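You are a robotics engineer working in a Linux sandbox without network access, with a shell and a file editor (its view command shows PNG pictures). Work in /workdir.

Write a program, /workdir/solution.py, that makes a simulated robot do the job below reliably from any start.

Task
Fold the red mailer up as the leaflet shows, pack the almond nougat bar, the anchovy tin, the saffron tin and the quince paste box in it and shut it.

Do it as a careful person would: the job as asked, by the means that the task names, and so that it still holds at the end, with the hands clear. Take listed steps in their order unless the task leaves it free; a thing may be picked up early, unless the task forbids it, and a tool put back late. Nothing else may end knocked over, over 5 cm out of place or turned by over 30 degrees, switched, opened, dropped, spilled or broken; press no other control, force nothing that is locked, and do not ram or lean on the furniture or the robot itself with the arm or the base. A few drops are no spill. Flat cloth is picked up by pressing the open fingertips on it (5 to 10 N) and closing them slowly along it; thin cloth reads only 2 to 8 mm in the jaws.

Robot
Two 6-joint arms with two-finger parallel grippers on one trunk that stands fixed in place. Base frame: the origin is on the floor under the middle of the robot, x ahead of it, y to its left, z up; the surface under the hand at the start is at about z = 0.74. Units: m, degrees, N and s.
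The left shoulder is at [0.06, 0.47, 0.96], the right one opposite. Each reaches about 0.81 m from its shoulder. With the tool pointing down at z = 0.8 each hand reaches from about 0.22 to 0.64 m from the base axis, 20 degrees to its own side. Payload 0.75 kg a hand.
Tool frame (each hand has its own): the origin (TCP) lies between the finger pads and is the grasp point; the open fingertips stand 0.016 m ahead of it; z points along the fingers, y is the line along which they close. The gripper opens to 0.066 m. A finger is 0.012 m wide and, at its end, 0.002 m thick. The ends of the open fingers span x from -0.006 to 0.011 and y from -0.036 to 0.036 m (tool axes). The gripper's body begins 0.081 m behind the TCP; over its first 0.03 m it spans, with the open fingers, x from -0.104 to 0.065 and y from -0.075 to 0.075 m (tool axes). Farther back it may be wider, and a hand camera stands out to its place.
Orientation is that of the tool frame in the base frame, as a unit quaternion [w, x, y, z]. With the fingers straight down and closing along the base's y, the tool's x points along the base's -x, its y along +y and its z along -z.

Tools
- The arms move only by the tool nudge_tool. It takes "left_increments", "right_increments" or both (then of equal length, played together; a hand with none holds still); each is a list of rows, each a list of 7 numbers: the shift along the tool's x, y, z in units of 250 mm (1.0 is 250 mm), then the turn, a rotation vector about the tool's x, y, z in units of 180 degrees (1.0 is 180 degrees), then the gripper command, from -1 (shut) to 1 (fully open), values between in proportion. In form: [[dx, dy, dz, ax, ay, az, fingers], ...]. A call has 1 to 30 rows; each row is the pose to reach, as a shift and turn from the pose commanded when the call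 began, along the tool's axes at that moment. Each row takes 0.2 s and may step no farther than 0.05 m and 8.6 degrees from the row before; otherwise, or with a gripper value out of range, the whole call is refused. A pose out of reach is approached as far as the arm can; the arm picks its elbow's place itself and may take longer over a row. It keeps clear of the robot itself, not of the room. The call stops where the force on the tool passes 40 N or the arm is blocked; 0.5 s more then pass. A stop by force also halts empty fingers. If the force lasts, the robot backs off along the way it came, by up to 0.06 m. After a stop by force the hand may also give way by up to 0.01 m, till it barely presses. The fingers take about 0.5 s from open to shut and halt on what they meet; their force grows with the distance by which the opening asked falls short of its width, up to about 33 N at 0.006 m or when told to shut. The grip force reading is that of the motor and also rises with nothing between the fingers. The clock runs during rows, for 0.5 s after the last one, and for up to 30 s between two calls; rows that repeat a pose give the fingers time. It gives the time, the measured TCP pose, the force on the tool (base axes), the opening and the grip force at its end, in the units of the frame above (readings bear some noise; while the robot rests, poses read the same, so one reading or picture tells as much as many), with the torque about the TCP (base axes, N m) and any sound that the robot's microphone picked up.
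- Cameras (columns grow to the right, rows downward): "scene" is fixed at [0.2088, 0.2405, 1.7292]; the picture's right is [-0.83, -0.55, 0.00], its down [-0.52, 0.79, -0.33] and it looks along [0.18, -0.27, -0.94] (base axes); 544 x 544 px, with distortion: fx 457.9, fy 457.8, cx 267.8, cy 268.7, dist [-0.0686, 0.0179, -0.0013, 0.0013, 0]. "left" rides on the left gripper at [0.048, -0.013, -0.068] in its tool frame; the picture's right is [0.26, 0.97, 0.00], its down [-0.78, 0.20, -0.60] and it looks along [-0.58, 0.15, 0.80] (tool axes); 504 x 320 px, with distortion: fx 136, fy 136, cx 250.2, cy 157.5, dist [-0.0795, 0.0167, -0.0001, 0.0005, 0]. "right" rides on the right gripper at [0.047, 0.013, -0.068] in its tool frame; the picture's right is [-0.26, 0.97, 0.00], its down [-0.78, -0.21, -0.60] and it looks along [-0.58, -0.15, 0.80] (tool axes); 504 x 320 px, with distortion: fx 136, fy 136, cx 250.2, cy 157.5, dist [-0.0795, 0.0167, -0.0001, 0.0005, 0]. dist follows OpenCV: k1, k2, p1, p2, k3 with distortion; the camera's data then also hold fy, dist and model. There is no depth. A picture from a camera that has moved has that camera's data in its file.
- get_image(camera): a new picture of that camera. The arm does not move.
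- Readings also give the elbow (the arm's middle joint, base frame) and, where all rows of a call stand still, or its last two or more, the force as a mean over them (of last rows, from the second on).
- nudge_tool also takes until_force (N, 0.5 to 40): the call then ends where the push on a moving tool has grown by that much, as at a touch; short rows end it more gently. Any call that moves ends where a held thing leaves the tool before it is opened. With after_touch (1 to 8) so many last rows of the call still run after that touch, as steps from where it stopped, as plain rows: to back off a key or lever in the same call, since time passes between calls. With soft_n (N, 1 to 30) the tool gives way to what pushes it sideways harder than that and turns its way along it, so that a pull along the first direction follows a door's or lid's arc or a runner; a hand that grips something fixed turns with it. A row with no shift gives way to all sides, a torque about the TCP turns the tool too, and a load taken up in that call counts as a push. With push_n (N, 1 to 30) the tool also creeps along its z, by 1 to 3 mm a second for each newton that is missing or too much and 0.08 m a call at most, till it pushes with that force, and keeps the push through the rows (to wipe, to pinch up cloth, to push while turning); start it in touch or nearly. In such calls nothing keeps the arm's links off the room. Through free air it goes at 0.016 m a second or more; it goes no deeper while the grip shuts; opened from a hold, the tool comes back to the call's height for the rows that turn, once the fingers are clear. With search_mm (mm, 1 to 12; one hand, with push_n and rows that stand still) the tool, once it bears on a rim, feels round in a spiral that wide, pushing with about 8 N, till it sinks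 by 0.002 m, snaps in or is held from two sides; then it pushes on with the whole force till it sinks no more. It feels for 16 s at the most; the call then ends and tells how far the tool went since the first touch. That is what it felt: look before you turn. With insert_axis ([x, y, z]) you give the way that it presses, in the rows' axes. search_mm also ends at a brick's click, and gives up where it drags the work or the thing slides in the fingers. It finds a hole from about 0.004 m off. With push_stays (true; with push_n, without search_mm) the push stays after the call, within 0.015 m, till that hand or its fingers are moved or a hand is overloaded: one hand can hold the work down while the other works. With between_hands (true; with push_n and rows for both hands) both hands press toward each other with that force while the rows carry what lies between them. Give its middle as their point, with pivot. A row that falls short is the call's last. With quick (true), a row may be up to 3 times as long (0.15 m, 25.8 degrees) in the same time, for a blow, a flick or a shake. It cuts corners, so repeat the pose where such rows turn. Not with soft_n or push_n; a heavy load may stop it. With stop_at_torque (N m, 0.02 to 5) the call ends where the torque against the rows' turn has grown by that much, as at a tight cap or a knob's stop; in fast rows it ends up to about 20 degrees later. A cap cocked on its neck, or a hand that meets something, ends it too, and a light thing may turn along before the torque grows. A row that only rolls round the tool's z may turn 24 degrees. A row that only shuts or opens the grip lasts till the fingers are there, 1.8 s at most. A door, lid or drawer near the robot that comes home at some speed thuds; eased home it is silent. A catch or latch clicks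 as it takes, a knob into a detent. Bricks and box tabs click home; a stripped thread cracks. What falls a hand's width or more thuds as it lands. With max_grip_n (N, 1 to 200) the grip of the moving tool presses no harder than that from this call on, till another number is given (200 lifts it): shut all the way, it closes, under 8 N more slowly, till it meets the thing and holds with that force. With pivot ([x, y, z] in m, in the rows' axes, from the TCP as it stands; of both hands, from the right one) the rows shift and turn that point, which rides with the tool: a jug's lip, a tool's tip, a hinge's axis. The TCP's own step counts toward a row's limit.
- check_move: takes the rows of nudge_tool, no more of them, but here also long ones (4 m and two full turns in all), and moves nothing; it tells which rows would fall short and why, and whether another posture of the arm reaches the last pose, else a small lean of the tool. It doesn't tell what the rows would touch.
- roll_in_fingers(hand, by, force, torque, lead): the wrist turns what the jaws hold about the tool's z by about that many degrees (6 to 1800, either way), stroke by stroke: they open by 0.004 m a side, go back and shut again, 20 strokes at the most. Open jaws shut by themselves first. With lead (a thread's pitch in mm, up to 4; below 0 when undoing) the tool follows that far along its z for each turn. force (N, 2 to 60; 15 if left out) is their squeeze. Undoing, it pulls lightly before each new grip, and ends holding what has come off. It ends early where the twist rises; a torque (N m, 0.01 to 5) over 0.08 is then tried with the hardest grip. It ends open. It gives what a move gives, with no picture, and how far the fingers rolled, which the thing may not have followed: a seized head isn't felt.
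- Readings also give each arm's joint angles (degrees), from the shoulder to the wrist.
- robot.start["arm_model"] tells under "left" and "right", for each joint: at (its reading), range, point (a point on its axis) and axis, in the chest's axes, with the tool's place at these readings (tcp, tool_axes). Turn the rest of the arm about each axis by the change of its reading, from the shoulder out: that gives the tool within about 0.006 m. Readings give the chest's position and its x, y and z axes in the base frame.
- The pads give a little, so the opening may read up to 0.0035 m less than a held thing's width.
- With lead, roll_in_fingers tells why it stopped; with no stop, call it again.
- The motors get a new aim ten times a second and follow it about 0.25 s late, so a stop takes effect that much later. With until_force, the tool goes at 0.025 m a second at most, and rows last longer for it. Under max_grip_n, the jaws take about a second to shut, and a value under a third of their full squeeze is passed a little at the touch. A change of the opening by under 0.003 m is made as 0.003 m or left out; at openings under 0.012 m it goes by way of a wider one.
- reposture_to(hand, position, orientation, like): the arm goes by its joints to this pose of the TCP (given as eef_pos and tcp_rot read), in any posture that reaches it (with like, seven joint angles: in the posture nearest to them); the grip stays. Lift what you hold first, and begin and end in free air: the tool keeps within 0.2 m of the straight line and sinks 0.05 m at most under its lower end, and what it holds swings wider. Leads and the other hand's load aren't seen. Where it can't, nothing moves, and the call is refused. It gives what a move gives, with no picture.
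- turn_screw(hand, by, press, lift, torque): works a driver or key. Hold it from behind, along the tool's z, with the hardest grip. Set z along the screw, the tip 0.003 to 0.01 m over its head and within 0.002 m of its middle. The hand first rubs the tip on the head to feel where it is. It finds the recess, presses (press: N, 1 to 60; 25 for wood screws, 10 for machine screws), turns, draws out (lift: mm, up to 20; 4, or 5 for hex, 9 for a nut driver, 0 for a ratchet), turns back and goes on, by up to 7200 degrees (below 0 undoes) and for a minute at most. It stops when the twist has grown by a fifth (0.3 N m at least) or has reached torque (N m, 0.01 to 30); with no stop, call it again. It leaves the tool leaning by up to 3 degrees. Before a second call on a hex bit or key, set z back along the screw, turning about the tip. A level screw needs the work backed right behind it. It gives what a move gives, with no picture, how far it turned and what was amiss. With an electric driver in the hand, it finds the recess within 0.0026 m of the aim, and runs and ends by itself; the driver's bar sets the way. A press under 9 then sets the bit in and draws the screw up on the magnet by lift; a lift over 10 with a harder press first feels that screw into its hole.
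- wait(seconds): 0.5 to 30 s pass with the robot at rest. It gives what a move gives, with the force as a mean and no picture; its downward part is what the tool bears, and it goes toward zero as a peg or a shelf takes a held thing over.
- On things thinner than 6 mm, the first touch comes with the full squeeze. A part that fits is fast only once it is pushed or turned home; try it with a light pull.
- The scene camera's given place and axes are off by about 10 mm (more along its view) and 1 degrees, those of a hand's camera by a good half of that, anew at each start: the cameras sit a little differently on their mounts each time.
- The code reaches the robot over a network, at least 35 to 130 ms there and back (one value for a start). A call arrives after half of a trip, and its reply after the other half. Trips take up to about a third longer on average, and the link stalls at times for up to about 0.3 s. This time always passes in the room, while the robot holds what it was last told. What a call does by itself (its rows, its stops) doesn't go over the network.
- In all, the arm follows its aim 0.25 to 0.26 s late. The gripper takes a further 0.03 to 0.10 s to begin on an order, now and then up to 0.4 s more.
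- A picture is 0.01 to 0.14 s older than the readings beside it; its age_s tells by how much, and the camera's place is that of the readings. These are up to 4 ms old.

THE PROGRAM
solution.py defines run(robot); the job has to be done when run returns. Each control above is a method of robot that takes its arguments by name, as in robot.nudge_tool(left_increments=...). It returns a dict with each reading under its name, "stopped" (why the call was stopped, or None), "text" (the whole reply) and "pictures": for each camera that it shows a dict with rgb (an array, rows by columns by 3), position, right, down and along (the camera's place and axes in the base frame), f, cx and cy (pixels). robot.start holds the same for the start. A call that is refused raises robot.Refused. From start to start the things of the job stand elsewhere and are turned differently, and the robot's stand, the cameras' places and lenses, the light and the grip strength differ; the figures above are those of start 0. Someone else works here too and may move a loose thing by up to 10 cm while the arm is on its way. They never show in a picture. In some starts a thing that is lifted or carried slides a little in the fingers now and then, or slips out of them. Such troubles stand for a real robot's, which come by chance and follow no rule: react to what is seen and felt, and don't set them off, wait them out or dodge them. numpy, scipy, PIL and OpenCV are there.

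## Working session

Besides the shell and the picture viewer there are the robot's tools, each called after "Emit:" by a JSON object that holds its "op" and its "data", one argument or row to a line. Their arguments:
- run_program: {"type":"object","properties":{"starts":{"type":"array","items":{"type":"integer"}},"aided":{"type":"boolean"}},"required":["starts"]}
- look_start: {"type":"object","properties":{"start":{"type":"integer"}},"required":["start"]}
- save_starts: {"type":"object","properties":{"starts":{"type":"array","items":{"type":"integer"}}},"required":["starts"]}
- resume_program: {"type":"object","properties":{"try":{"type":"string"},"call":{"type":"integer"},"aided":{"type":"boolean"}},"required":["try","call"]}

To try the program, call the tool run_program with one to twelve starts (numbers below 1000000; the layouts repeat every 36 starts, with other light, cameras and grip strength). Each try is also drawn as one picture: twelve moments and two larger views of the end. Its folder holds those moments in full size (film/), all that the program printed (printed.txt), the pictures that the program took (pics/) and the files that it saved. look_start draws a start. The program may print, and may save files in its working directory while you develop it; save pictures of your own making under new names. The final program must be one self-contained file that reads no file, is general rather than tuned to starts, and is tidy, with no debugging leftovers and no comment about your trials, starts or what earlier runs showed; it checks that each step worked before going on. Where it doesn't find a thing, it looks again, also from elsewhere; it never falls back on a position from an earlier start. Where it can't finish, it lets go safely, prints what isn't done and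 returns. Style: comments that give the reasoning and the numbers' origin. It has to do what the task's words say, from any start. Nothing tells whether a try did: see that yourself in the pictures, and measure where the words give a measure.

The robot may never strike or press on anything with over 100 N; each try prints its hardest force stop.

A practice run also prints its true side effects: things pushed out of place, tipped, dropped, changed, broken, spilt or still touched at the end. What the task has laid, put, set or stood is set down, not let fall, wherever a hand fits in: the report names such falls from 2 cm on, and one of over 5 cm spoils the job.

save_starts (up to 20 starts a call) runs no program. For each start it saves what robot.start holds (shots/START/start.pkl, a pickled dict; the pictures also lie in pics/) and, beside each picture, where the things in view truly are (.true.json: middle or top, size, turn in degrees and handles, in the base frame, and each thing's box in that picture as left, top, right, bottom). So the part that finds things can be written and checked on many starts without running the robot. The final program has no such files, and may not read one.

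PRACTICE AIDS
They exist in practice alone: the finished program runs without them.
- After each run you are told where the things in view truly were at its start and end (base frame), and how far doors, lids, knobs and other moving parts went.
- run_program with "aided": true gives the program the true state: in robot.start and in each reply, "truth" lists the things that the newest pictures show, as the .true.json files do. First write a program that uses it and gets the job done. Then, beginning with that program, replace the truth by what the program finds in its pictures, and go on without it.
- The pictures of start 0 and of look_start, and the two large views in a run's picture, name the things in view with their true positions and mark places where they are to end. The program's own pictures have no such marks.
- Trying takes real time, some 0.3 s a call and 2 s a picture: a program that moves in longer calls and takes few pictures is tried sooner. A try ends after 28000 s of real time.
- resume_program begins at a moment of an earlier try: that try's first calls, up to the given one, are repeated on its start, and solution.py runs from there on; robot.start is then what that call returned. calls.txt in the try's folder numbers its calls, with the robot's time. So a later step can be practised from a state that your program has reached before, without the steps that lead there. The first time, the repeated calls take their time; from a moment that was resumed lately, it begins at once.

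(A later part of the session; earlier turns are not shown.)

```bash
cd /workdir && cat p/50_view.py p/60_watch.py
```

```text
# ---------------------------------------------------------------- seeing the mailer

class View:
    """A picture and the pose of its camera (R: columns right, down, along; eye: its place)."""

    def __init__(self, picture):
        self.rgb = picture["rgb"]
        self.R = squared_up(np.column_stack([picture["right"], picture["down"], picture["along"]]))
        self.eye = np.array(picture["position"], float)
        self.lens = np.array([[picture["f"], 0, picture["cx"]], [0, picture["fy"], picture["cy"]], [0, 0, 1]])
        self.dist = np.array(picture["dist"], float)
        colour = cv2.GaussianBlur(self.rgb.astype(np.float32), (0, 0), 0.6) + 6
        r, g, b = np.moveaxis(colour, -1, 0)
        # Wood, greys and white have green halfway between red and blue; the board has far less.
        red = 3 * (r - 2 * g + b) / (r + g + b)
        bright = colour.max(-1)
        board = red[(red > 0.3) & (bright > 70)]
        self.red = np.clip(red / (np.median(board) if len(board) > 200 else 0.6), 0, 1)
        self.dark = (bright < 48) | ((bright < 85) & (self.red < 0.6) & (r - b < 0.25 * r))     # the grippers
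        grey = np.ptp(colour, axis=-1) < 0.12 * bright                                          # the arms
        votes = np.where(self.dark | grey, -0.05, np.clip(2 * self.red - 1, -1, 1)).astype(np.float32)
        self.votes = cv2.resize(votes, None, fx=0.5, fy=0.5, interpolation=cv2.INTER_AREA)
        self.votes /= max(np.maximum(self.votes, 0).sum(), 1500)

    def project(self, points):
        local = (points - self.eye) @ self.R
        x, y = np.moveaxis(local[..., :2] / np.maximum(local[..., 2:], 1e-3), -1, 0)
        k1, k2, p1, p2, _ = self.dist
        r2 = x * x + y * y
        radial = 1 + k1 * r2 + k2 * r2 * r2
        bent = np.stack([x * radial + 2 * p1 * x * y + p2 * (r2 + 2 * x * x),
                         y * radial + 2 * p2 * x * y + p1 * (r2 + 2 * y * y)], -1)
        return bent * self.lens.diagonal()[:2] + self.lens[:2, 2]

    def rays(self, pixels):
        flat = cv2.undistortPointsIter(pixels.reshape(-1, 1, 2).astype(float), self.lens, self.dist, None, None,
                                       (cv2.TERM_CRITERIA_COUNT, 12, 0)).reshape(pixels.shape)
        rays = np.concatenate([flat, np.ones_like(flat[..., :1])], -1) @ self.R.T
        return rays / np.linalg.norm(rays, axis=-1, keepdims=True)

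    def inside(self, pixels, margin=0):
        return ((pixels >= margin) & (pixels <= vec(*self.red.shape[::-1]) - 1 - margin)).all(-1)

    def sample(self, image, pixels):
        return ndimage.map_coordinates(image.astype(np.float32), [pixels[..., 1], pixels[..., 0]], order=1, mode="nearest")

    def shift(self, twist):
        self.eye, self.R = self.eye + twist[:3], rotation(twist[3:]) @ self.R

    def overlap(self, corners):
        """How much red, less other things, lies within the outlines of these panels; in units of the red in view."""
        mask = np.zeros(self.votes.shape, np.uint8)
        local = (corners - self.eye) @ self.R
        # The lens model holds only within the picture, so far-off corners are drawn in to its border.
        local[:, 2] = np.maximum(local[:, 2], np.linalg.norm(local[:, :2], axis=1) / 2.6)
        pixels = np.round(((self.project(local @ self.R.T + self.eye) + 0.5) / 2 - 0.5) * 16).astype(np.int32)
        for outline in np.split(pixels, CORNER_ENDS[:-1]):
            cv2.fillPoly(mask, [outline], 1, shift=4)
        return cv2.mean(self.votes, mask)[0] * cv2.countNonZero(mask)

    def match(self, mailer, reach):
        """Look for the mailer's edges up to `reach` pixels from where the model has them.

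        Across each edge the model's profile of redness is slid along the picture's. Gives, for
        the edges that should show, their panel, whether they were found, by how many pixels
        they are off, their place, and how their picture moves as that place does."""
        turns, shifts = mailer.frames()[:2]
        points = np.einsum("nij,nj->ni", turns[EDGE_OWNERS], EDGE_POINTS) + shifts[EDGE_OWNERS]
        pixels = self.project(points)
        keep = self.inside(pixels, 4) & ((points - self.eye) @ self.R[:, 2] > 0.02)
        points, pixels, owners = points[keep], pixels[keep], EDGE_OWNERS[keep]
        if not keep.any():
            return owners, np.zeros(0, bool), np.zeros(0), points, points
        moves = np.stack([self.project(points + axis * 1e-4) - pixels for axis in (X, Y, Z)], -1) / 1e-4
        along = np.einsum("nij,njk,nk->ni", moves, turns[owners], EDGE_DIRECTIONS[keep])
        across = along[:, ::-1] * vec(1, -1) / (np.linalg.norm(along, axis=1, keepdims=True) + 1e-9)
        line = lambda half: pixels[:, None] + across[:, None] * np.arange(-half, half + 0.01, 0.25)[:, None]
        red, depth = mailer.cast(self.eye, self.rays(line(4.5)))
        open_view = depth[:, 16:21].max(1) > np.linalg.norm(points - self.eye, axis=1) - 6 * MM
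        profile = ndimage.gaussian_filter1d(red, 3.6, axis=1, mode="nearest")
        slide = lambda image: np.lib.stride_tricks.sliding_window_view(self.sample(image, line(4.5 + reach)), 37, axis=1)
        cost = ((slide(self.red) - profile[:, None]) ** 2).mean(-1) / (profile.var(1, keepdims=True) + 0.004)
        offsets = np.linspace(-reach, reach, cost.shape[1])
        hidden = slide(self.dark).mean(-1) > 0.12
        best = (cost + hidden * 9 + 0.15 * (offsets / reach) ** 2).argmin(1).clip(1, len(offsets) - 2)
        before, least, after = (cost[np.arange(len(best)), best + i] for i in (-1, 0, 1))
        off = offsets[best] + (0.125 * (before - after) / np.maximum(before - 2 * least + after, 1e-6)).clip(-0.25, 0.25)
        found = (least < 0.55) & (least <= np.minimum(before, after) + 0.01) & ~hidden[np.arange(len(best)), best]
        shows = open_view & (np.ptp(profile, axis=1) > 0.45) & (found | ~hidden[:, len(offsets) // 2])
        return [part[shows] for part in (owners, found, off, points, np.einsum("ni,nij->nj", across, moves))]


def fit_outline(mailer, views, place_spread, fold_spreads):
    """Coarse fit: try steps of shrinking size, and keep those that lay the model over more red."""
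    spreads = np.r_[place_spread, list(fold_spreads.values())]
    start = np.r_[mailer.place, [mailer.folds[name] for name in fold_spreads]]

    def score(x):
        values = start + x * spreads
        mailer.place = values[:3]
        mailer.folds.update(zip(fold_spreads, values[3:]))
        corners = mailer.corners()
        return sum(view.overlap(corners) for view in views) - 0.002 * x @ x

    x, random = np.zeros(len(start)), np.random.default_rng(0)
    best = score(x)
    for size in np.geomspace(1, 0.08, 10):
        for step in np.vstack([np.eye(len(x)), random.normal(size=(len(x), len(x))) / np.sqrt(len(x))]) * size:
            for sign in (1, -1):
                while (tried := score(x + sign * step)) > best:
                    x, best = x + sign * step, tried
    return score(x)


def fit(mailer, views, place_spread, fold_spreads, reaches=(8, 5, 3, 2)):
    """Move the model and the cameras so that its edges meet those in the pictures.

    place_spread (m, m, degrees), fold_spreads (degrees by crease) and each view's `spread`
    (m, radians) say how far each may be off beforehand. Returns, by panel, how many edge
    points should show and how many were met, and the information matrix of the unknowns."""
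    free = [NAMES.index(name) for name in fold_spreads]
    spreads = np.r_[place_spread, list(fold_spreads.values()), np.concatenate([np.repeat(v.spread, 3) for v in views])]
    moved = np.zeros(len(spreads))
    for reach in reaches:
        _, _, pivots, axes = mailer.frames()
        rows, misses, shown, met = [], [], np.zeros(len(NAMES)), np.zeros(len(NAMES))
        for i, view in enumerate(views):
            owners, found, off, points, gains = view.match(mailer, reach)
            np.add.at(shown, owners, 1)
            np.add.at(met, owners[found & (np.abs(off) < 1.5)], 1)
            owners, off, points, gains = owners[found], off[found], points[found], gains[found]
            J = np.zeros((len(off), len(spreads)))
            J[:, :2] = gains[:, :2]
            for column, crease in enumerate([0] + free, 2):
                J[:, column] = (np.cross(axes[crease], points - pivots[crease]) * gains).sum(1) \
                    * CARRIES[owners, crease] * np.pi / 180
            first = 3 + len(free) + 6 * i
            J[:, first:first + 6] = -np.c_[gains, np.cross(points - view.eye, gains)]
            rows.append(J * spreads)
            misses.append(off)
        J, miss, step = np.vstack(rows), np.concatenate(misses), np.zeros(len(spreads))
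        for scale in np.geomspace(reach, max(0.5, reach / 6), 8):
            # Neighbouring points err together, so each counts as no better than a pixel.
            weights = 1 / (1 + ((miss - J @ step) / scale) ** 2) ** 2 / max(1, reach / 3) ** 2
            information = J.T @ (J * weights[:, None]) + np.eye(len(spreads))
            step = np.linalg.solve(information, J.T @ (miss * weights) - moved)
        moved += step
        step = step * spreads
        mailer.place += step[:3]
        for name, change in zip(fold_spreads, step[3:]):
            mailer.folds[name] += change
        for view, twist in zip(views, step[3 + len(free):].reshape(-1, 6)):
            view.shift(twist)
    return dict(zip(NAMES, shown)), dict(zip(NAMES, met)), information / np.outer(spreads + 1e-12, spreads + 1e-12)


class Watcher(Mover):
    """Keeps track of the mailer, and learns the arms' and cameras' errors from pictures of it."""

    def __init__(self, robot):
        super().__init__(robot)
        self.mailer = None
        self.scene = None       # place and axes of the scene camera, once fitted

    def view(self, arm=None):
        """A new picture from a hand, or from the scene camera."""
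        name = arm.name if arm else "scene"
        view = View(self.robot.get_image(camera=name)["pictures"][name])
        if arm:
            view.eye, view.R = arm.camera(arm.joints(self.reply))
        elif self.scene:
            view.eye, view.R = self.scene
        view.spread = (0.0007, 0.003) if arm else (0.001, 0.002)
        return view

    def park(self, *arms):
        """Hands high and to their own sides, where they hide little."""
        places = {arm: vec(0.30, np.sign(arm.shoulder[1]) * 0.42, 1.0) for arm in arms}
        self.travel({arm: (p, arm.natural(p, 0), 1) for arm, p in places.items()})

    def find_blank(self, views):
        """Rough place of the flat blank: slide its shape over the red seen on the table's plane."""
        cell = 0.005
        xs, ys = np.arange(0, 0.85, cell), np.arange(-0.5, 0.75, cell)
        plane = np.stack([*np.meshgrid(xs, ys, indexing="ij"), np.full((len(xs), len(ys)), TABLE)], -1)
        votes = np.zeros(plane.shape[:2], np.float32)
        for view in views:
            pixels = view.project(plane)
            seen = view.inside(pixels) & ((plane - view.eye) @ view.R[:, 2] > 0.05)
            votes += seen * (1 - view.sample(view.dark, pixels)) * (view.sample(view.red, pixels) - 0.3)
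        span = np.arange(-60, 61) * cell
        around = np.stack([*np.meshgrid(span, span, indexing="ij"), np.zeros((121, 121))], -1)
        best = 0, None
        for yaw in range(-45, 46, 3):
            shape = (panel_at(around @ about(Z, yaw)) >= 0).astype(np.float32)
            score = cv2.filter2D(votes, -1, shape * 2 - cv2.dilate(shape, np.ones((9, 9))), borderType=cv2.BORDER_CONSTANT)
            i, j = np.unravel_index(score.argmax(), score.shape)
            best = max(best, (score[i, j] / shape.sum(), Mailer(xs[i], ys[j], yaw)), key=lambda pair: pair[0])
        return best[1] if best[0] > 0.2 else None

    def calibrate(self):
        """Picture the flat blank from varied postures, and fit each arm's errors to what is seen."""
        # Each shot: place over the blank (m), and the tool's tilt, roll and lean (degrees).
        shots = {self.left: [(-0.02, 0, 0.20, 0, -40, 0), (-0.02, 0.10, 0.12, 10, 0, 20), (0, -0.08, 0.12, 20, -70, 0),
                             (0, 0, 0.14, 10, -90, -30), (0.03, 0.16, 0.10, -10, 10, -35), (0.06, 0.08, 0.11, -20, 90, 0),
                             (0.04, 0.10, 0.10, 0, 130, 25), (0, 0, 0.07, 0, 0, 0)],
                 self.right: [(0, -0.20, 0.20, 15, 0, 0), (0, -0.22, 0.12, 15, -120, 0), (0.03, -0.20, 0.10, 10, -40, 25),
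                              (0.04, -0.25, 0.15, 5, 20, -25), (0.04, -0.16, 0.12, 20, 80, 0), (0, -0.14, 0.13, 25, 150, 0),
                              (0, -0.10, 0.08, 20, 0, 0)]}
        seen = []
        for arm, poses in shots.items():
            for x, y, z, tilt, roll, lean in poses:
                p = vec(max(self.mailer.place[0] + x, 0.3), self.mailer.place[1] + y, TABLE + z)
                self.travel({arm: (p, self.reachable(arm, p, tilt, roll, lean), 1)})
                view = self.view(arm)
                view.spread = 0.02, 0.06
                shown, met, information = fit(self.mailer, [view], (0, 0, 0), {}, (22, 15, 9, 5, 3, 2, 2))
                if sum(met.values()) > max(80, 0.45 * sum(shown.values())):
                    spread = np.linalg.inv(information[3:, 3:]) + np.diag([0.0005 ** 2] * 3 + [0.0015 ** 2] * 3)
                    seen.append((arm, arm.joints(self.reply), view, np.linalg.cholesky(np.linalg.inv(spread)).T))
                    misfit = self.fit_errors(seen)
            self.park(arm)
        return len(seen) >= 12 and misfit < 2.5

    def fit_errors(self, seen):
        """Fit the arms' errors and the blank's place to the camera poses found. Returns the misfit."""
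        arms, middle = (self.left, self.right), self.mailer.point(0, 0, 0)
        # Joints read up to some degrees wrong, and the cameras sit up to a centimetre off.
        spreads = np.r_[0.02, 0.02, 0.05, np.tile(np.repeat([0.02, 0.04, 0.002, 0.005, 0.008, 0.012], [3, 3, 3, 2, 3, 3]), 2)]

        def moved(view, x):
            turn = rotation(Z * x[2])
            return middle + vec(*x[:2], 0) + turn @ (view.eye - middle), turn @ view.R

        def misses(x):
            parts = [x / spreads]
            for arm, q, view, weights in seen:
                (eye, R), (true_eye, true_R) = arm.camera(q, x[3:].reshape(2, -1)[arms.index(arm)]), moved(view, x)
                parts.append(weights @ np.r_[eye - true_eye, rotvec(R @ true_R.T)])
            return np.concatenate(parts)

        x = np.r_[0, 0, 0, self.left.errors, self.right.errors]
        for _ in range(2):
            miss = misses(x)
            J = np.column_stack([misses(x + step) - miss for step in np.eye(len(x)) * 1e-4]) / 1e-4
            x = x - np.linalg.lstsq(J, miss, rcond=None)[0]
        misfit = np.mean(misses(x)[len(x):] ** 2)
        self.left.errors, self.right.errors = x[3:].reshape(2, -1)
        self.mailer.place += vec(*x[:2], np.degrees(x[2]))
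        for _, _, view, _ in seen:
            view.eye, view.R = moved(view, x)
        return misfit

    def reachable(self, arm, p, tilt, roll=0.0, lean=0.0, point=np.zeros(3)):
        """The natural orientation, tilted further if the tool's `point` can't reach p otherwise."""
        for more in range(0, 61, 4):
            R = arm.natural(p, tilt + more, roll, lean)
            q = arm.posture(p - R @ point - Z * 0.01, R)
            if q is not None and q[1] < arm.limits[1, 1] - 0.07:
                return R
        raise Failed(f"the {arm.name} hand can't reach {p.round(3)}")

    def settle_in(self):
        """Find the blank and calibrate on it; again if it has been moved meanwhile."""
        self.take_over(self.left)
        self.take_over(self.right)
        views = [View(picture) for picture in self.robot.start["pictures"].values()]
        for _ in range(3):
            self.mailer = self.find_blank(views)
            self.park(self.right) if self.mailer else self.park(self.left, self.right)
            if self.mailer and self.calibrate():
                view = self.view()
                view.spread = 0.012, 0.018
                fit(self.mailer, [view], (0, 0, 0), {}, (14, 8, 5, 3, 2, 2))
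                self.scene = view.eye, view.R
                return
            self.left.errors, self.right.errors = np.zeros((2, 17))
            views = [self.view(), self.view(self.left), self.view(self.right)]
        raise Failed("the flat mailer wasn't found")

    def look(self, arms, folds=None, moved=0.005):
        """Update the mailer from new pictures (None among `arms` is the scene camera).

        `folds` and `moved` tell how far creases (degrees) and the place (m) may be from the model's."""
        folds = {**{name: 3 for name, angle in self.mailer.folds.items() if abs(angle) > 3}, **(folds or {})}
        self.views = [self.view(arm) for arm in arms]
        fit_outline(self.mailer, self.views, (moved, moved, moved * 400), folds)
        self.shown, self.met, _ = fit(self.mailer, self.views, (0.004, 0.004, 2), {name: max(3, spread / 2) for name, spread in folds.items()},
                                      (9, 6, 4, 2, 2))
```

```bash
cd /workdir && cat p/70_fold.py; cat exp/g1.py; cat src/dev.py src/dev3.py src/a2.py mk.py pv.py dry.py
```

```text
# ---------------------------------------------------------------- folding
# The board's creases keep about 0.56 of a bend beyond 12 degrees, so a panel that is to stay
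# square has to be bent nearly double.

OPEN = 0.066
SIDES = {"left": 1, "right": -1}
WALLS = {"back": 1, "front": -1}
RIM_HEIGHT = 60.6   # mm: top of a finished side wall


def pad(side, opening=OPEN):
    """The end of one finger's pad, in tool axes."""
    return TIP + Y * side * opening / 2


def jaws(opening):
    """The gripper command for an opening (m)."""
    return float(np.clip(2 * opening / OPEN - 1, -1, 1))


class Job(Watcher):

    def __init__(self, robot):
        super().__init__(robot)
        self.holding = None     # the arm that presses the mailer down
        self.locked = set()     # the sides whose tabs are home

    def at(self, place, R, point, fingers=None):
        """Way point that puts the tool's `point` at `place` (mm), with both place and R in mailer axes."""
        R = self.mailer.axes @ R
        return self.mailer.point(*place) - R @ point, R, fingers

    def felt(self, arm, point):
        """Where the tool's `point` is, in mailer axes (mm)."""
        p, R = self.where(arm)
        return self.mailer.axes.T @ (p + R @ point - self.mailer.point(0, 0, 0)) / MM

    def rise(self, arm, height=0.13, fingers=None):
        p, R = arm.pose(arm.aim)
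        self.go({arm: [(vec(*p[:2], max(p[2], TABLE + height)), R, fingers)]}, hold=0)

    def survey(self, folds=None, moved=0.005):
        """Look at the mailer from its left, and from above, without turning the wrist over."""
        arm, flipped = self.left, self.left.aim[4] < 0
        if flipped:
            p, R = self.mailer.point(0, 0, 140) + vec(-0.02, 0.2, 0), tool_frame(vec(0.1, -0.55, -1), -X)
        else:
            p, R = self.mailer.point(0, 0, 150) + vec(-0.05, 0.19, 0), tool_frame(-Z, vec(1, 0.5, 0))
        self.travel({arm: (p, R, 1)}, flipped)
        self.look([arm, None], folds, moved)

    def press(self, arm, p, R, force):
        """Bring the fingertips down on what lies at this pose."""
        self.go({arm: [(p + Z * 0.012, R, None)]}, hold=0)
        self.go({arm: [(p + Z * 0.001, R, None), (*arm.pressing(p, R, -Z * force), None)]}, step=0.004)

    def hold_down(self, arm, side, force=14):
        """Press both fingertips on one side's flap, or on its rim, so that the mailer can't slide or turn."""
        if self.holding:
            return
        s, done = SIDES[side], side in self.locked
        # On the rim the wide side of the gripper is turned outward, to leave room for the other hand.
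        spot, roll = (vec(0, s * 93, RIM_HEIGHT), -1) if done else (vec(0, s * 185, CARD / MM), 1)
        for tilt in range(5, 56, 5):
            p, R, _ = self.at(spot, tool_frame(-Y * s * sind(tilt) - Z * cosd(tilt), X * s * roll), TIP + X * 0.005 * roll)
            q = arm.posture(p - Z * 0.015, R)
            if q is not None and q[1] < arm.limits[1, 1] - 0.05:
                break
        self.travel({arm: (p + Z * 0.08 + self.mailer.axes @ Y * s * 0.03, R, 1)})
        self.press(arm, p, R, force)
        self.holding = arm

    def let_up(self):
        if self.holding:
            arm, self.holding = self.holding, None
            p, R = self.where(arm)
            self.go({arm: [(p + Z * 0.008, R, None)]}, step=0.006, hold=0)
            self.go({arm: [(p + Z * 0.09 - R[:, 2] * 0.04, R, None)]}, hold=0)
            self.park(arm)

    def drag(self, place):
        """Slide the mailer to a place: by its front wall, or, while that lies flat, with the
        open fingertips pressed on its floor."""
        arm, start, wall = self.left, self.mailer.place.copy(), self.mailer.folds["front"] > 60
        if np.linalg.norm((place - start)[:2]) < 0.012 and abs(place[2] - start[2]) < 5:
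            return
        self.let_up()

        def pose(part, roll):
            mailer = Mailer(*(start + (place - start) * part))
            R = mailer.axes @ tool_frame(-Z + X * 0.07 * wall, X * roll)
            return mailer.point(*((-61.5, 0, 25) if wall else (-22, 0, CARD / MM))) - R @ TIP, R

        # Of the two ways to hold the hand, take the one that keeps the wrist's roll in its range.
        turn = np.radians(place[2] - start[2])
        roll = min((1, -1), key=lambda roll: 9 if (q := arm.posture(*pose(0, roll))) is None else abs(q[5] + turn / 2))
        p, R = pose(0, roll)
        over = lambda p: self.mailer.point(-62, 0, 130) + Z * 0.016
        self.travel({arm: (over(p) + vec(0, 0.24, 0.04), R, 0.2 if wall else 1)})
        self.go({arm: [(over(p), R, None)]})
        self.look([arm])
        start = self.mailer.place.copy()
        p, R = pose(0, roll)
        count = 2 + int(max(np.linalg.norm((place - start)[:2]) / 0.012, abs(place[2] - start[2]) / 6))
        parts = np.sin(np.linspace(0, np.pi / 2, count + 2)) ** 2
        self.go({arm: [(p + Z * 0.05, R, None)]}, hold=0)
        if wall:
            self.go({arm: [(p, R, None), (p, R, -0.3), (p, R, -0.7), (p, R, -1)]}, hold=2)
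            self.go({arm: [(*pose(part, roll), None) for part in parts]}, hold=2)
        else:
            self.press(arm, p, R, 8)
            self.go({arm: [(*arm.pressing(*pose(part, roll), -Z * 8), None) for part in parts]}, hold=2)
        self.mailer.place = place.copy()
        p, R = self.where(arm)
        self.go({arm: [(p, R, -0.3), (p, R, 0)] if wall else [(p + Z * 0.008, R, None)]}, step=0.006, hold=0)
        self.go({arm: [(p + Z * 0.05, R, None), (over(p), R, None), (over(p) + vec(0, 0.2, 0.03), R, None)]}, hold=0)
        self.survey(moved=0.015)

    def peel(self, arm, edge, inward, radius, finger, force=5):
        """Lift a flat flap by 60 degrees: push a fingertip against its cut edge, and carry that up by friction."""
        R, point = tool_frame(inward * sind(18) - Z * cosd(18), -finger * inward), pad(finger)
        at = lambda ahead, z: self.at(edge + inward * ahead + Z * z, R, point, 1)
        height = lambda: self.felt(arm, point)[2]
        self.travel({arm: at(-50, 140)})
        self.go({arm: [at(-15, 50)]})
        self.look([arm])
        # The edge is only 2.6 mm high, so the table is felt for first, and then met again lightly:
        # a fingertip that presses on it sticks.
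        self.go({arm: [at(-5, 14)]}, hold=0)
        self.go({arm: [at(-4, 6), at(-4, -0.8)]}, step=0.005)
        table = height()
        self.go({arm: [at(-4, 10)]}, hold=0)
        self.go({arm: [at(-4, table + 2.5)]}, step=0.004)
        low = 2 * table + 2.9 - height()
        self.go({arm: [at(-4, low)]}, step=0.002)
        # Pushing with the waist joint alone leaves the height as it is.
        way = unit(np.cross(Z, at(0, 0)[0] - arm.shoulder))
        way *= np.sign(way @ self.mailer.axes @ inward)
        pushing = lambda ahead, z, push: (*arm.pressing(*at(ahead, z)[:2], push, point), 1)
        for _ in range(3):
            self.go({arm: [pushing(-4, low, way * (force + 1))]}, step=0.003)
            tip(self, arm, point, f'pushed table {table:.1f}')
            if (self.felt(arm, point) - edge) @ inward > -1.2:
                break
            low += 0.4
        self.go({arm: [pushing(radius * (1 - cosd(a)), table + radius * sind(a), force * (way * cosd(a) - Z * sind(a) / 2))
                       for a in range(4, 61, 4)]}, step=0.003, hold=0)
        return R

    def lift_ear(self, wall):
        """Bend a flat wall's left ear up, so that the fingers can get under it."""
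        arm, ear, x = self.left, f"left {wall} ear", WALLS[wall] * 80
        self.hold_down(self.right, "right")
        R = self.peel(arm, vec(x, 149.7, 0), -Y, 55, 1)
        self.go({arm: [self.at(vec(x, 158, 60), R, pad(1)), self.at(vec(x, 165, 75), R, pad(1))]}, step=0.015)
        self.mailer.folds[ear] = 25
        self.look([arm], {ear: 20})

    def fold_wall(self, wall, place):
        """Clamp a wall's raised left ear and turn the wall over, while the table bears the floor.

        Once the wall stands, the mailer is carried along to `place`."""
        arm, ear, k = self.left, f"left {wall} ear", WALLS[wall]
        start, grip = self.mailer.place.copy(), tool_frame(-Y * cosd(20) - X * k * sind(20), -Z * k)

        def holding(angle, fingers=-1.0, carried=1.0):
            # The ear's own crease is bent so that the gripper's body stays off the table.
            bend = np.interp(angle, (0, 30, 60, 90, 120, 135, 152), (52, 48, 30, 5, -3, -18, -30))
            mailer = self.mailer.copy(**{wall: angle, ear: bend})
            mailer.place = start + (place - start) * carried
            p, R = mailer.on_panel(ear, (k * 92, 112, -1.3 * (fingers > -1)), grip)
            return p - R @ pad(k, OPEN * (1 + fingers) / 2) + Z * 0.003 * sind(angle) ** 2, R, fingers

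        p, R, _ = holding(0, 0.3, 0)
        out = self.mailer.axes @ Y
        self.go({arm: [(arm.pose(arm.aim)[0] + out * 0.05 + Z * 0.1, None, None)]}, hold=0)
        self.travel({arm: (p + out * 0.09 + Z * 0.13, holding(15, 0.3, 0)[1], 0.3)}, flipped=True)
        self.go({arm: [(p + out * 0.055 - Z * 0.005, R, None)]}, hold=0)
        self.go({arm: [(p + out * 0.02 - Z * 0.005, R, None), (p, R, None)]}, step=0.012, hold=0)
        self.go({arm: [holding(0, fingers, 0) for fingers in (0, -0.3, -0.6, -0.9, -1)]}, hold=2)
        print('width', self.reply['left_grip_width'])
        self.let_up()
        self.go({arm: [holding(a, carried=np.clip((a - 40) / 50, 0, 1)) for a in range(10, 121, 10)]}, hold=0)
        self.go({arm: [holding(135), holding(152)]})
        self.reply = self.robot.wait(seconds=25)    # a crease that is held goes on setting
        self.go({arm: [holding(a) for a in (135, 120, 100, 90)]}, hold=0)
        self.mailer.place = place.copy()
        p, R, _ = holding(85)
        self.go({arm: [(p, R, -0.8), (p, R, -0.4), (p - R[:, 2] * 0.05 + Z * 0.02, R, None)]}, step=0.015, hold=0)
        self.mailer.folds.update({wall: 83, ear: 3})
        self.survey({wall: 8, ear: 10, f"right {wall} ear": 8}, 0.015)

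    def crease(self, arm, panel, height, radius, dip):
        """Fold an ear or a wing from the side: sweep it round with one fingertip, then pinch it to its wall."""
        wall, (_, y), (_, s), _ = PANELS[panel]
        k = WALLS.get(wall, 1)
        # The gripper's wide side is up, and the finger nearer to the box's middle does the pushing.
        grip, finger = tool_frame(-Y * s * cosd(dip) - X * k * sind(dip), -Z * s * k), -s * k

        def at(out, inside, opening):
            upright = self.mailer.copy(**{wall: 86}) if wall in WALLS else self.mailer
            p, R = upright.on_panel(wall, (k * height, y + s * out, inside), grip)
            return p - R @ pad(finger, opening * MM), R, jaws(opening * MM)

        def around(angle, opening):
            return at(radius * cosd(angle) - 2 * sind(angle), radius * sind(angle) - 2 * cosd(angle), opening)

        first = self.mailer.folds[panel]
        # The finger's back is a wedge of 25 degrees, so it has to start that much behind the panel.
        behind = min(first - 45, 30)
        p, R, _ = outside = at(75, radius * sind(behind) - 5, 20)
        self.travel({arm: (p + Z * 0.06 - R[:, 2] * 0.03, R, jaws(0.02))}, flipped=True)
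        self.go({arm: [outside]})
        self.look([arm])
        self.go({arm: [at(75, radius * sind(behind) - 5, 20), at(radius + 8, radius * sind(behind) - 5, 20)]}, step=0.02, hold=0)
        self.go({arm: [around(a, radius + 14) for a in np.linspace(behind + 10, 95, 9)]}, hold=0)
        peek(self, arm.name)
        # From here on the other finger backs the wall.
        self.go({arm: [around(a, radius * sind(a) + 3) for a in (105, 120, 135, 148)] + [around(155, 8)]}, hold=2)
        peek(self, arm.name); print(self.reply[arm.name + '_grip_width'])
        self.reply = self.robot.wait(seconds=6)
        self.go({arm: [around(a, radius * sind(a) + 5) for a in (135, 115)]
                 + [around(90, radius + 14), at(25, radius, radius + 14), at(75, radius, radius + 14)]}, step=0.015)
        self.mailer.folds[panel] = 78
        self.survey({panel: 15, wall: 5})

    def on_flap(self, side, outer, curl, depth, R, point, fingers):
        """Way point with the tool's `point` on the back of the inner wall, `depth` mm in from its edge."""
        mailer = self.mailer.copy(**{side + " outer": outer, side + " rim": curl / 2, side + " inner": curl / 2})
        p = mailer.on_panel(side + " inner", (-31, SIDES[side] * (218.7 - depth), -1.3), R)[0]
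        return p - self.mailer.axes @ R @ point, self.mailer.axes @ R, fingers

    def curl_flap(self, side):
        """Raise a flat side flap and curl it over, so that it stays standing."""
        arm, s = self.left, SIDES[side]
        R = self.peel(arm, vec(-31, s * 222.8, 0), -Y * s, 64, 1)
        peek(self, 'left')
        at = lambda outer, curl, depth: self.on_flap(side, outer, curl, depth, R, pad(1), 1)
        self.go({arm: [at(0, 72, 10), at(8, 80, 15), at(25, 82, 15), at(45, 85, 15)]}, step=0.008, hold=0)
        peek(self, 'left')
        self.go({arm: [at(60, 88, 15), at(75, 92, 15), at(88, 100, 15), at(90, 120, 15)]}, step=0.012)
        peek(self, 'left')
        p, R, _ = at(45, 60, 15)
        self.go({arm: [at(85, 95, 15), at(65, 75, 15), (p, R, 1), (p + Z * 0.06 + self.mailer.axes @ Y * s * 0.02, R, 1)]}, step=0.02)
        self.mailer.folds.update({side + " outer": 42, side + " rim": 26, side + " inner": 26})
        self.survey({side + " outer": 10, side + " rim": 6, side + " inner": 6})

    def roll_flap(self, side):
        """Push the standing flap over the ears with one fingertip, then pinch its tabs home."""
        arm, s, folds = self.left, SIDES[side], self.mailer.folds
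        R = tool_frame(-Z + X * 0.1, Y * s)
        at = lambda outer, curl, opening=66, depth=15: self.on_flap(side, outer, curl, depth, R, pad(-1, opening * MM), jaws(opening * MM))
        outer, curl = folds[side + " outer"], folds[side + " rim"] + folds[side + " inner"]
        p, turned, _ = at(outer, curl)
        out = self.mailer.axes @ Y * s
        self.travel({arm: (p + out * 0.035 + Z * 0.06, turned, 1)})
        self.go({arm: [(p + out * 0.025, turned, 1)]}, hold=0)
        self.go({arm: [at(outer + 8, curl + 15), at(62, 85), at(75, 92), at(86, 102), at(90, 115), at(90, 130, 62)]}, step=0.012, hold=0)
        peek(self, 'left')
        self.go({arm: [at(90, 140, 48), at(90, 150, 35), at(90, 160, 25), at(90, 170, 16), at(90, 180, 0)]}, step=0.008, hold=3)
        peek(self, 'left'); print(self.reply['left_grip_width'], self.reply['text'][-300:])
        p, turned = arm.pose(arm.aim)
        self.go({arm: [(p, turned, -0.5), (p, turned, 0), (p + Z * 0.07, turned, 0), (p + Z * 0.12 + out * 0.03, turned, 1)]}, step=0.02)
        folds.update({side + " outer": 90, side + " rim": 90, side + " inner": 90})
        self.survey({side + " outer": 10, side + " rim": 10, side + " inner": 10})
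def main(b):
    L,Rr=b.left,b.right
    b.settle_in(); truth(b,'start',0)
    y=max(.17,tray_y(b)+.235)
    b.lift_ear('back'); truth(b)
    b.fold_wall('back',vec(.42,y,-17)); truth(b)
    b.drag(vec(.42,y,-17)); truth(b,'drag')
    b.lift_ear('front'); truth(b)
    b.fold_wall('front',vec(.41,y,-5)); truth(b)
    b.drag(vec(.41,y,-5)); truth(b,'drag')
    b.hold_down(Rr,'right')
    b.crease(L,'left back ear',99,23,20); truth(b)
    b.crease(L,'left front ear',99,23,20); truth(b)
    b.curl_flap('left'); truth(b)
    b.roll_flap('left'); truth(b)
import pickle, time, os, sys, traceback
np.set_printoptions(precision=4, suppress=True, linewidth=160)
class Spy:
    """logs every call; keeps the newest truth"""
    def __init__(s,robot):
        s.r=robot; s.start=robot.start; s.Refused=robot.Refused; s.log=[]; s.T={}; s.n=0; s.owner=None; s.seen={}
        s.note(robot.start,'start',{})
    def note(s,r,kind,kw):
        for t in r.get('truth') or []: s.T[t['name']]=t; s.seen[t['name']]=s.n
        s.log.append(dict(n=s.n,kind=kind,kw={k:v for k,v in kw.items() if 'incr' not in k},r={k:v for k,v in r.items() if k!='pictures'},T=dict(s.T),pics=r.get('pictures') or {},
            state=None))
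    def snap(s):
        if s.owner is not None:
            try: s.log[-1]['state']=pickle.dumps(s.owner.dev_state())
            except Exception as e: print('snap',e)
    def __getattr__(s,k):
        f=getattr(s.r,k)
        def g(**kw):
            (k=='get_image') and s.snap(); r=f(**kw); s.n+=1; s.note(r,k,kw)
            if r.get('stopped'): print('STOP',s.n,r['stopped'][:60])
            elif 'out of reach' in r.get('text',''): print('REACH',s.n,[(a,b) for a,b in r.items() if 'reach' in a])
            return r
        return g
def dev_state(b):
    st={k:v for k,v in b.__dict__.items() if k not in('robot','reply','left','right','mailer','views')}
    st['holding']=b.holding.name if getattr(b,'holding',None) else None
    st['dev_reply']={k:v for k,v in b.reply.items() if k not in('pictures','truth')}
    return dict(st=st,left=b.left.__dict__,right=b.right.__dict__,mailer=b.mailer.__dict__ if b.mailer else None)
def dev_load(b,d):
    b.__dict__.update(d['st']); b.left.__dict__.update(d['left']); b.right.__dict__.update(d['right'])
    b.holding=getattr(b,b.holding) if getattr(b,'holding',None) else None
    if d['mailer']: b.mailer=Mailer(0,0,0); b.mailer.__dict__.update(d['mailer'])
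TN={'front':'front wall','back':'back wall','lid':'lid','tuck':'tuck flap'}
for sd in('left','right'):
    for k,v in(('front ear','front ear'),('back ear','back ear'),('wing','lid wing'),('outer','outer wall'),('rim','wall top'),('inner','inner wall')): TN[f'{sd} {k}']=f'{sd} {v}'
short=lambda n:''.join(w[0] for w in n.split()).upper() if ' ' in n else n
def truth(b,tag='',since=None):
    spy=b.robot; m=spy.T.get('red mailer'); since=spy.n-3 if since is None else since; out=[]
    for k,n in TN.items():
        t=spy.T.get('red mailer '+n); e=b.mailer.folds[k]
        if t and spy.seen['red mailer '+n]>=since and (abs(t['now'])>1.5 or abs(e)>1.5): out.append(f"{short(k)} {t['now']:.0f}/{e:.0f}")
    if m: print(f"#{spy.n} {tag}: box {m['centre']} yaw {m['yaw']+90:.0f} tilt {m['tilt']} est {b.mailer.place.round(3)}",', '.join(out))
def tip(b,arm,pt,tag=''):
    m=b.mailer; p,R=b.where(arm); p2,R2=arm.pose(arm.aim); o=m.point(0,0,0)
    print(f'#{b.robot.n} {tag} at',(m.axes.T@(p+R@pt-o)/MM).round(1),'aim',(m.axes.T@(p2+R2@pt-o)/MM).round(1),'F',np.round(b.reply[arm.name+'_wrist_force']))
def peek(b,*cams):
    n=b.robot.n
    for c in cams: b.robot.get_image(camera=c)
    truth(b,'peek',n+1)
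def _snapping(f):
    def g(b,*a,**k):
        b.robot.snap(); return f(b,*a,**k)
    return g
Mover.go=_snapping(Mover.go); Mover.travel=_snapping(Mover.travel)
def run(robot):
    spy=Spy(robot); t0=time.time(); b=Job.__new__(Job) if RESUME else Job(spy); spy.owner=b; Job.dev_state=dev_state
    if RESUME:
        b.robot,b.reply,b.left,b.right=spy,spy.start,Arm.__new__(Arm),Arm.__new__(Arm)
        L=pickle.load(open(f'/workdir/runs/{RESUME[0]}/log.pkl','rb')); e=[x for x in L if x['n']==int(RESUME[1])][0]
        dev_load(b,pickle.loads(e['state'])); spy.n=e['n']; spy.T={**e['T'],**spy.T}; spy.seen={k:0 for k in spy.T}; spy.log[0]['n']=spy.n
        if 'left_eef_pos' not in b.reply: b.reply=getattr(b,'dev_reply',None) or [x['r'] for x in L if x['n']<=spy.n and 'left_eef_pos' in x['r']][-1]
    try: main(b)
    except SystemExit: pass
    except Exception: print("FAIL",[(f.name,f.lineno) for f in traceback.extract_tb(sys.exc_info()[2]) if f.name!="g"][1:],repr(sys.exc_info()[1])[:200])
    finally:
        spy.snap(); pickle.dump(spy.log,open('log.pkl','wb')); print('real',round(time.time()-t0))
HULL=np.array([(x,y,z) for x in(-25,25) for y in(-78,78) for z in(-69,-94)]+[(65,y,z) for y in(-35,35) for z in(-65,-100)]+[(-104,y,z) for y in(-30,30) for z in(-85,-115)]+[(x,y,-39) for x in(-26,30) for y in(-29,29)])*MM
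def clear(p,R): return ((HULL@R.T+p)[:,2].min()-TABLE)/MM
def grip_on(m,name,tipflat,Rflat,pt=TIP):
    Rs,ts=m.frames()[:2]; i=NAMES.index(name); R=Rs[i]@Rflat
    return Rs[i]@(vec(*tipflat)*MM)+ts[i]-R@pt,R
def ang(b,n): return b.robot.T['red mailer '+TN[n]]['now']
def tray_y(b):
    t=b.robot.T['black treats tray']; a=t['yaw']
    return t['centre'][1]+abs(sind(a))*t['size'][0]/2+abs(cosd(a))*t['size'][1]/2
def wall_of(b,n='left lid wing'):
    T=b.robot.T; m=T['red mailer']; a=about(Z,-(m['yaw']+90))@np.array(T['red mailer '+n]['axis']); return round(np.degrees(np.arctan2(np.hypot(a[1],a[2]),a[0])),1)
import glob,pickle,os,sys,time,json
exec(''.join(open(f).read() for f in sorted(glob.glob('/workdir/p/*.py'))))
np.set_printoptions(precision=2, suppress=True, linewidth=170)
def LOG(run):
    if run=='.': run=sorted(os.listdir('/workdir/runs'))[-1]
    return pickle.load(open(f'/workdir/runs/{run}/log.pkl','rb'))
def sv(n,im): cv2.imwrite(f'/workdir/v/{n}.png',np.ascontiguousarray(im[:,:,::-1]))
def grid(ims,n):
    h=max(i.shape[0] for i in ims); w=max(i.shape[1] for i in ims)
    ims=[np.pad(i,((0,h-i.shape[0]),(0,w-i.shape[1]),(0,0))) for i in ims]
    while len(ims)%n: ims.append(ims[0]*0)
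    return np.vstack([np.hstack(ims[i:i+n]) for i in range(0,len(ims),n)])
def overlay(v,m,k=1.5,txt=''):
    im=cv2.resize(v.rgb,None,fx=k,fy=k,interpolation=cv2.INTER_CUBIC)
    o,f,off,P,g=v.match(m,2)
    for u,ok in zip(v.project(P),f&(abs(off)<1.5)): cv2.circle(im,tuple(((u+.5)*k-.5).round().astype(int)),1,(0,255,0) if ok else (0,0,255),-1)
    cv2.putText(im,txt,(4,16),0,.55,(255,255,0),2); return im
exec(open('/workdir/src/dev3.py').read().split('def _snapping')[0]); exec('HULL='+open('/workdir/src/dev3.py').read().split('HULL=')[1])
def state(L,n):
    e=[x for x in L if x['n']<=n and x['state']][-1]; b=Job.__new__(Job); b.left,b.right=Arm.__new__(Arm),Arm.__new__(Arm); dev_load(b,pickle.loads(e['state']))
    b.reply=[x['r'] for x in L if x['n']<=n and 'left_eef_pos' in x['r']][-1]; return b
def views(L,*ns):
    out=[]
    for n in ns:
        e=[x for x in L if x['n']==n][0]; b=state(L,n); c=list(e['pics'])[0]
        class Rb:
            def get_image(s,camera): return dict(pictures=e['pics'])
        b.robot=Rb(); out.append(b.view(getattr(b,c,None) if c!='scene' else None))
    return out
def tfolds(L,n):
    T=[x for x in L if x['n']==n][0]['T']; m=T['red mailer']
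    return Mailer(*m['centre'][:2],m['yaw']+90).copy(**{k:T['red mailer '+v]['now'] for k,v in TN.items() if 'red mailer '+v in T})
def fs(m): return f'{m.place.round(3).tolist()} '+', '.join(f'{short(k)} {v:.0f}' for k,v in m.folds.items() if abs(v)>1.5)
exec(open('/workdir/src/col.py').read())
#!/usr/bin/env python3
"""mk.py exp/x.py [RUN CALL]: dev solution = p/*.py + dev hooks + experiment;  mk.py final: p/*.py only"""
import sys,glob,pickle
src=''.join(open(f).read() for f in sorted(glob.glob('/workdir/p/*.py')))
if sys.argv[1]!='final':
    src+='\n'+open('/workdir/src/dev.py').read()+'\nRESUME=%r\n'%(sys.argv[2:],)+open('/workdir/src/dev3.py').read()+open(sys.argv[1]).read()
open('/workdir/solution.py','w').write(src)
#!/usr/bin/env python3
import sys; sys.path.insert(0,'/workdir/src')
from an import *
run=sorted(os.listdir('/workdir/runs'))[-1] if sys.argv[1]=='.' else sys.argv[1]
L=LOG(run); want=[int(a) for a in sys.argv[2:]]; ims=[]
for e in L[1:]:
    for c,p in e['pics'].items():
        if want and e['n'] not in want: continue
        im=p['rgb'].copy()
        if c=='scene':
            m=e['T'].get('red mailer'); u=proj(p,np.array(m['centre'])+A(0.03,0,.03)) if m else A(272,272)
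            x=int(np.clip(u[0]-126,0,544-252)); y=int(np.clip(u[1]-80,0,544-160)); im=cv2.resize(im[y:y+160,x:x+252],None,fx=2,fy=2,interpolation=cv2.INTER_CUBIC)
        cv2.putText(im,f"{e['n']} {c}",(4,16),0,0.55,(255,255,0),2); ims.append(im)
sv('a',grid(ims,3 if len(ims)!=4 else 2))
#!/usr/bin/env python3
"""dry.py [-g] START...: run solution.py on a kinematic stand-in (catches reach errors and typos); -g prints clearances"""
import sys,pickle,json,os,numpy as np
sys.path.insert(0,'/workdir'); import solution as S
G='-g' in sys.argv; args=[a for a in sys.argv[1:] if a!='-g']
if G:
    exec(open('/workdir/src/col.py').read(),S.__dict__)
class Fake:
    class Refused(Exception): pass
    def __init__(s,n):
        s.start=pickle.load(open(f'/workdir/shots/{n}/start.pkl','rb')); T={}
        for c in('scene','left','right'):
            for t in json.load(open(f'/workdir/shots/{n}/pics/000_{c}.true.json'))['things']: T[t['name']]=t
        s.start['truth']=list(T.values()); s.r=dict(s.start); s.r['stopped']=None; s.r['text']=''; s.A={h:S.Arm(s.start,h) for h in('left','right')}; s.t=0; s.worst={}
    def put(s,h,p,R,q=None,f=1):
        a=s.A[h]; q=a.solve(p,R,a.aim if q is None else q); a.aim=q; a.commanded=(p,R)
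        s.r=dict(s.r); s.r[h+'_eef_pos']=list(p); s.r[h+'_tcp_rot']=S.to_quat(R); s.r[h+'_joint angles']=list(np.insert(np.degrees(q),2,0)); s.r['time']=s.t
        if G and p[2]<1.0:
            for w in S.gaps(s.b.mailer,p,R,f,hand=1 if h=='left' else -1,limit=5).split():
                k,v=w.split(':'); s.worst[k]=min(s.worst.get(k,99),int(v))
            if p[2]<.86 and S.minx(p,R,f)<.22: s.worst['minx']=min(s.worst.get('minx',9),S.minx(p,R,f))
            if abs(q[4])<.2: s.worst['J5']=min(s.worst.get('J5',99),round(abs(np.degrees(q[4]))))
    def tell(s,h):
        fr=sys._getframe(); names=[]
        while fr: 
            if fr.f_code.co_filename.endswith('solution.py') and fr.f_code.co_name not in('g','go','play','run','main','travel','take_over'): names.append(f'{fr.f_code.co_name}:{fr.f_lineno}')
            fr=fr.f_back
        w={k:v for k,v in s.worst.items() if not(k[0]=='f' and 'table' in k)}
        if G and (w or h[0]=='*'): print(' ',names[::-1][:2],h,np.degrees(s.A[h.strip('*')].aim).round().astype(int).tolist(),' '.join(f'{k}:{v}' for k,v in w.items()))
        s.worst={}
    def nudge_tool(s,**k):
        for h in s.A:
            rows=k.get(h+'_increments')
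            if rows:
                p,R=s.A[h].commanded; assert len(rows)<=30
                for r in rows: r=np.array(r); s.put(h,p+R@r[:3]*.25,R@S.rotation(r[3:6]*np.pi),f=r[6])
                n=len(rows); s.r[h+'_grip_width']=max(.002,.033*(r[6]+1)); s.tell(h)
        s.t+=.2*n+.6; return s.r
    def reposture_to(s,hand,position,orientation,like=None):
        s.t+=2; s.put(hand,np.array(position),S.from_quat(orientation),np.radians(like)[S.JOINTS]); s.tell('*'+hand); return s.r
    def get_image(s,camera): return dict(pictures={camera:s.start['pictures'][camera]})
    def wait(s,seconds): s.t+=seconds; return s.r
os.chdir('/tmp'); S.tip=S.peek=S.truth=lambda *a,**k:None; S.RESUME=[]
for n in args:
    f=Fake(int(n)); m=[t for t in f.start["truth"] if t["name"]=="red mailer"][0]
    S.Job.settle_in=lambda b:(setattr(f,'b',b),setattr(b,"mailer",S.Mailer(*m["centre"][:2],m["yaw"]+90)),b.park(b.left,b.right)); S.Job.look=lambda *a,**k:None; S.run(f); print('start',n,'sim time',round(f.t))
```

```bash
cd /workdir && ls runs | tail -5; cat runs/027_start0/printed.txt; python3 pv.py 027_start0 109 113 115 124 128 130 148 150 152 160; cat src/col.py
```

```text
025_start5
026_start0
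026_start13
027_start0
027_start13
#36 start: box [0.35, 0.148, 0.741] yaw 10 tilt 0 est [0.358 0.147 9.536] 
#48 pushed table 1.4 at [ 77.4 149.3   1.5] aim [ 63.8 139.3   0.4] F [8. 4. 4.]
#51 : box [0.348, 0.147, 0.742] yaw 11 tilt 0 est [ 0.357  0.147 10.16 ] LBE 27/25
width 0.0018
#69 : box [0.415, 0.173, 0.741] yaw -18 tilt 0 est [  0.42    0.172 -18.284] back 87/87, LBE 4/3
#69 drag: box [0.415, 0.173, 0.741] yaw -18 tilt 0 est [  0.42    0.172 -18.284] back 87/87, LBE 4/3
#82 pushed table 1.2 at [-85.6 148.7   1.5] aim [-86.1 135.7   1.8] F [5. 6. 2.]
#85 : box [0.413, 0.173, 0.742] yaw -17 tilt 0 est [  0.421   0.173 -17.896] LFE 28/27, RBE -12/-12
width 0.0018
#103 : box [0.41, 0.173, 0.741] yaw -2 tilt 0 est [ 0.416  0.17  -2.191] front 87/86, back 82/83, LFE 4/4, LBE 4/4
#103 drag: box [0.41, 0.173, 0.741] yaw -2 tilt 0 est [ 0.416  0.17  -2.191] front 87/86, back 82/83, LFE 4/4, LBE 4/4
#113 peek: box [0.41, 0.172, 0.743] yaw -2 tilt 1 est [ 0.417  0.173 -2.397] LBE 47/5, LO -3/0, RFE -8/-8, RBE -12/-12
#115 peek: box [0.409, 0.171, 0.742] yaw -1 tilt 0 est [ 0.417  0.173 -2.397] back 99/83, LBE 22/5, LO -2/0, RFE -8/-8, RBE -12/-12
0.0069
#121 : box [0.399, 0.17, 0.742] yaw 1 tilt 0 est [0.404 0.168 0.879] LFE 4/4, LBE 12/78, RFE -8/-10, RBE -12/-12
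#128 peek: box [0.413, 0.167, 0.743] yaw -2 tilt 1 est [0.408 0.158 1.223] front 108/79, LFE 15/2, LO -3/0, RFE -8/-8, RBE -12/-9
#130 peek: box [0.413, 0.168, 0.742] yaw -2 tilt 0 est [0.408 0.158 1.223] front 104/79, LFE 12/2, LBE 12/78, RFE -8/-8, RBE -12/-9
0.0081
#136 : box [0.417, 0.168, 0.742] yaw -3 tilt 0 est [ 0.424  0.166 -3.451] LFE 4/75, RFE -8/-9, RBE -12/-11
#146 pushed table 0.9 at [-35.6 221.6   1.1] aim [-39.4 209.6   0.7] F [-1.  7.  4.]
#148 peek: box [0.416, 0.168, 0.742] yaw -3 tilt 0 est [ 0.425  0.167 -3.369] LFE 4/75, LBE 12/77, LO 3/0, LR 44/0, LI 15/0, RFE -8/-10, RBE -12/-13
#150 peek: box [0.418, 0.167, 0.752] yaw -3 tilt 5 est [ 0.425  0.167 -3.369] LFE 5/75, LBE 14/77, LO 3/0, LR 86/0, LI 12/0, RFE -8/-10, RBE -11/-13, RO 4/0
#152 peek: box [0.423, 0.158, 0.742] yaw -3 tilt 0 est [ 0.425  0.167 -3.369] front 31/87, LFE 111/75, LO 91/0, LR 71/0, LI 21/0, RFE -3/-10, RBE -6/-13
#156 : box [0.422, 0.16, 0.742] yaw -3 tilt 0 est [ 0.429  0.159 -3.779] LFE 56/75, LO 43/42, LR 45/30, LI 7/28, RFE -6/-11, RBE -9/-10
#160 peek: box [0.422, 0.16, 0.741] yaw -3 tilt 0 est [ 0.429  0.159 -3.779] front 63/86, LFE 134/75, LBE 146/77, LO 107/42, LR 35/30, LI 52/28, RFE -6/-11
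STOP 161 stopped in row 3 (left hand): the force on the tool passed i
FAIL [('main', 1084), ('roll_flap', 984), ('go', 238), ('play', 289)] Failed('stopped in row 3 (left hand): the force on the tool passed its limit at 40 N (the readings are from after the stop); the commanded pose is now the measured one')
real 1430
# offline clearance of the gripper against the mailer's panels (mm)
def _box(x,y,z,d=6):
    g=np.stack(np.meshgrid(*[np.linspace(a,b,max(2,int(abs(b-a)/d)+1)) for a,b in(x,y,z)],indexing='ij'),-1)
    m=np.ones(g.shape[:3],bool); m[1:-1,1:-1,1:-1]=False; return g[m]
def parts(f,hand=1):
    g=33*(1+f)/2; P={}
    for s in(1,-1):
        pts=[]
        for z in np.arange(16,-70,-3.):
            k=min(1,(16-z)/55); pts.append(_box((-2.5-23.5*k,7.5+22.5*k),(s*g,s*(g+2+26*k)),(z,z),4))
        P['f+' if s>0 else 'f-']=np.vstack(pts)
    P['rail']=_box((-25,25),(-76,76),(-75,-100)); P['cube']=_box((25,65),(-13*hand-12,-13*hand+12),(-66,-95))
    P['wrist']=_box((-30,30),(-40,40),(-94,-210)); P['d405']=np.vstack([_box((-104,-55),(-25,25),(-81,-135)),_box((-60,0),(-15,15),(-110,-150))])
    return P
_D=[ndimage.distance_transform_edt(np.pad(PANEL_MAP[::4,::4]!=i+1,100,constant_values=True)) for i in range(len(NAMES))]
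def gaps(m,p,R,f,skip=(),hand=1,limit=12):
    out={}; Rs,ts=m.frames()[:2]
    for k,pts in parts(f,hand).items():
        W=pts*MM@R.T+p; z=(W[:,2].min()-TABLE)/MM
        if z<limit: out[k,'table']=z
        for i,n in enumerate(NAMES):
            if (k[0]=='f' and n in skip): continue
            Lc=(W-ts[i])@Rs[i]/MM; c=np.round(Lc[:,:2]-GRID_ORIGIN+100).astype(int).clip(0,np.array(_D[i].shape)-1); d2=_D[i][c[:,0],c[:,1]]
            d=np.hypot(d2,Lc[:,2]).min()-1.3; ins=Lc[d2==0,2]
            if len(ins) and ins.min()<0<ins.max(): d=-min(-ins.min(),ins.max())-1.3
            if d<limit and not(abs(Rs[i][2,2])>.999 and ts[i][2]<TABLE+.003): out[k,short(n)]=d
    return ' '.join(f'{a}/{b}:{v:.0f}' for (a,b),v in out.items())
ARM={h:Arm(pickle.load(open('/workdir/shots/0/start.pkl','rb')),h) for h in('left','right')}
def qs(h,p,R,fl=False):
    q=ARM[h].posture(p,R,fl); return None if q is None else np.degrees(q).round().astype(int).tolist()
def minx(p,R,f=1): W=np.vstack(list(parts(f).values()))*MM@R.T+p; W=W[W[:,2]<.87]; return round(W[:,0].min(),3)
```

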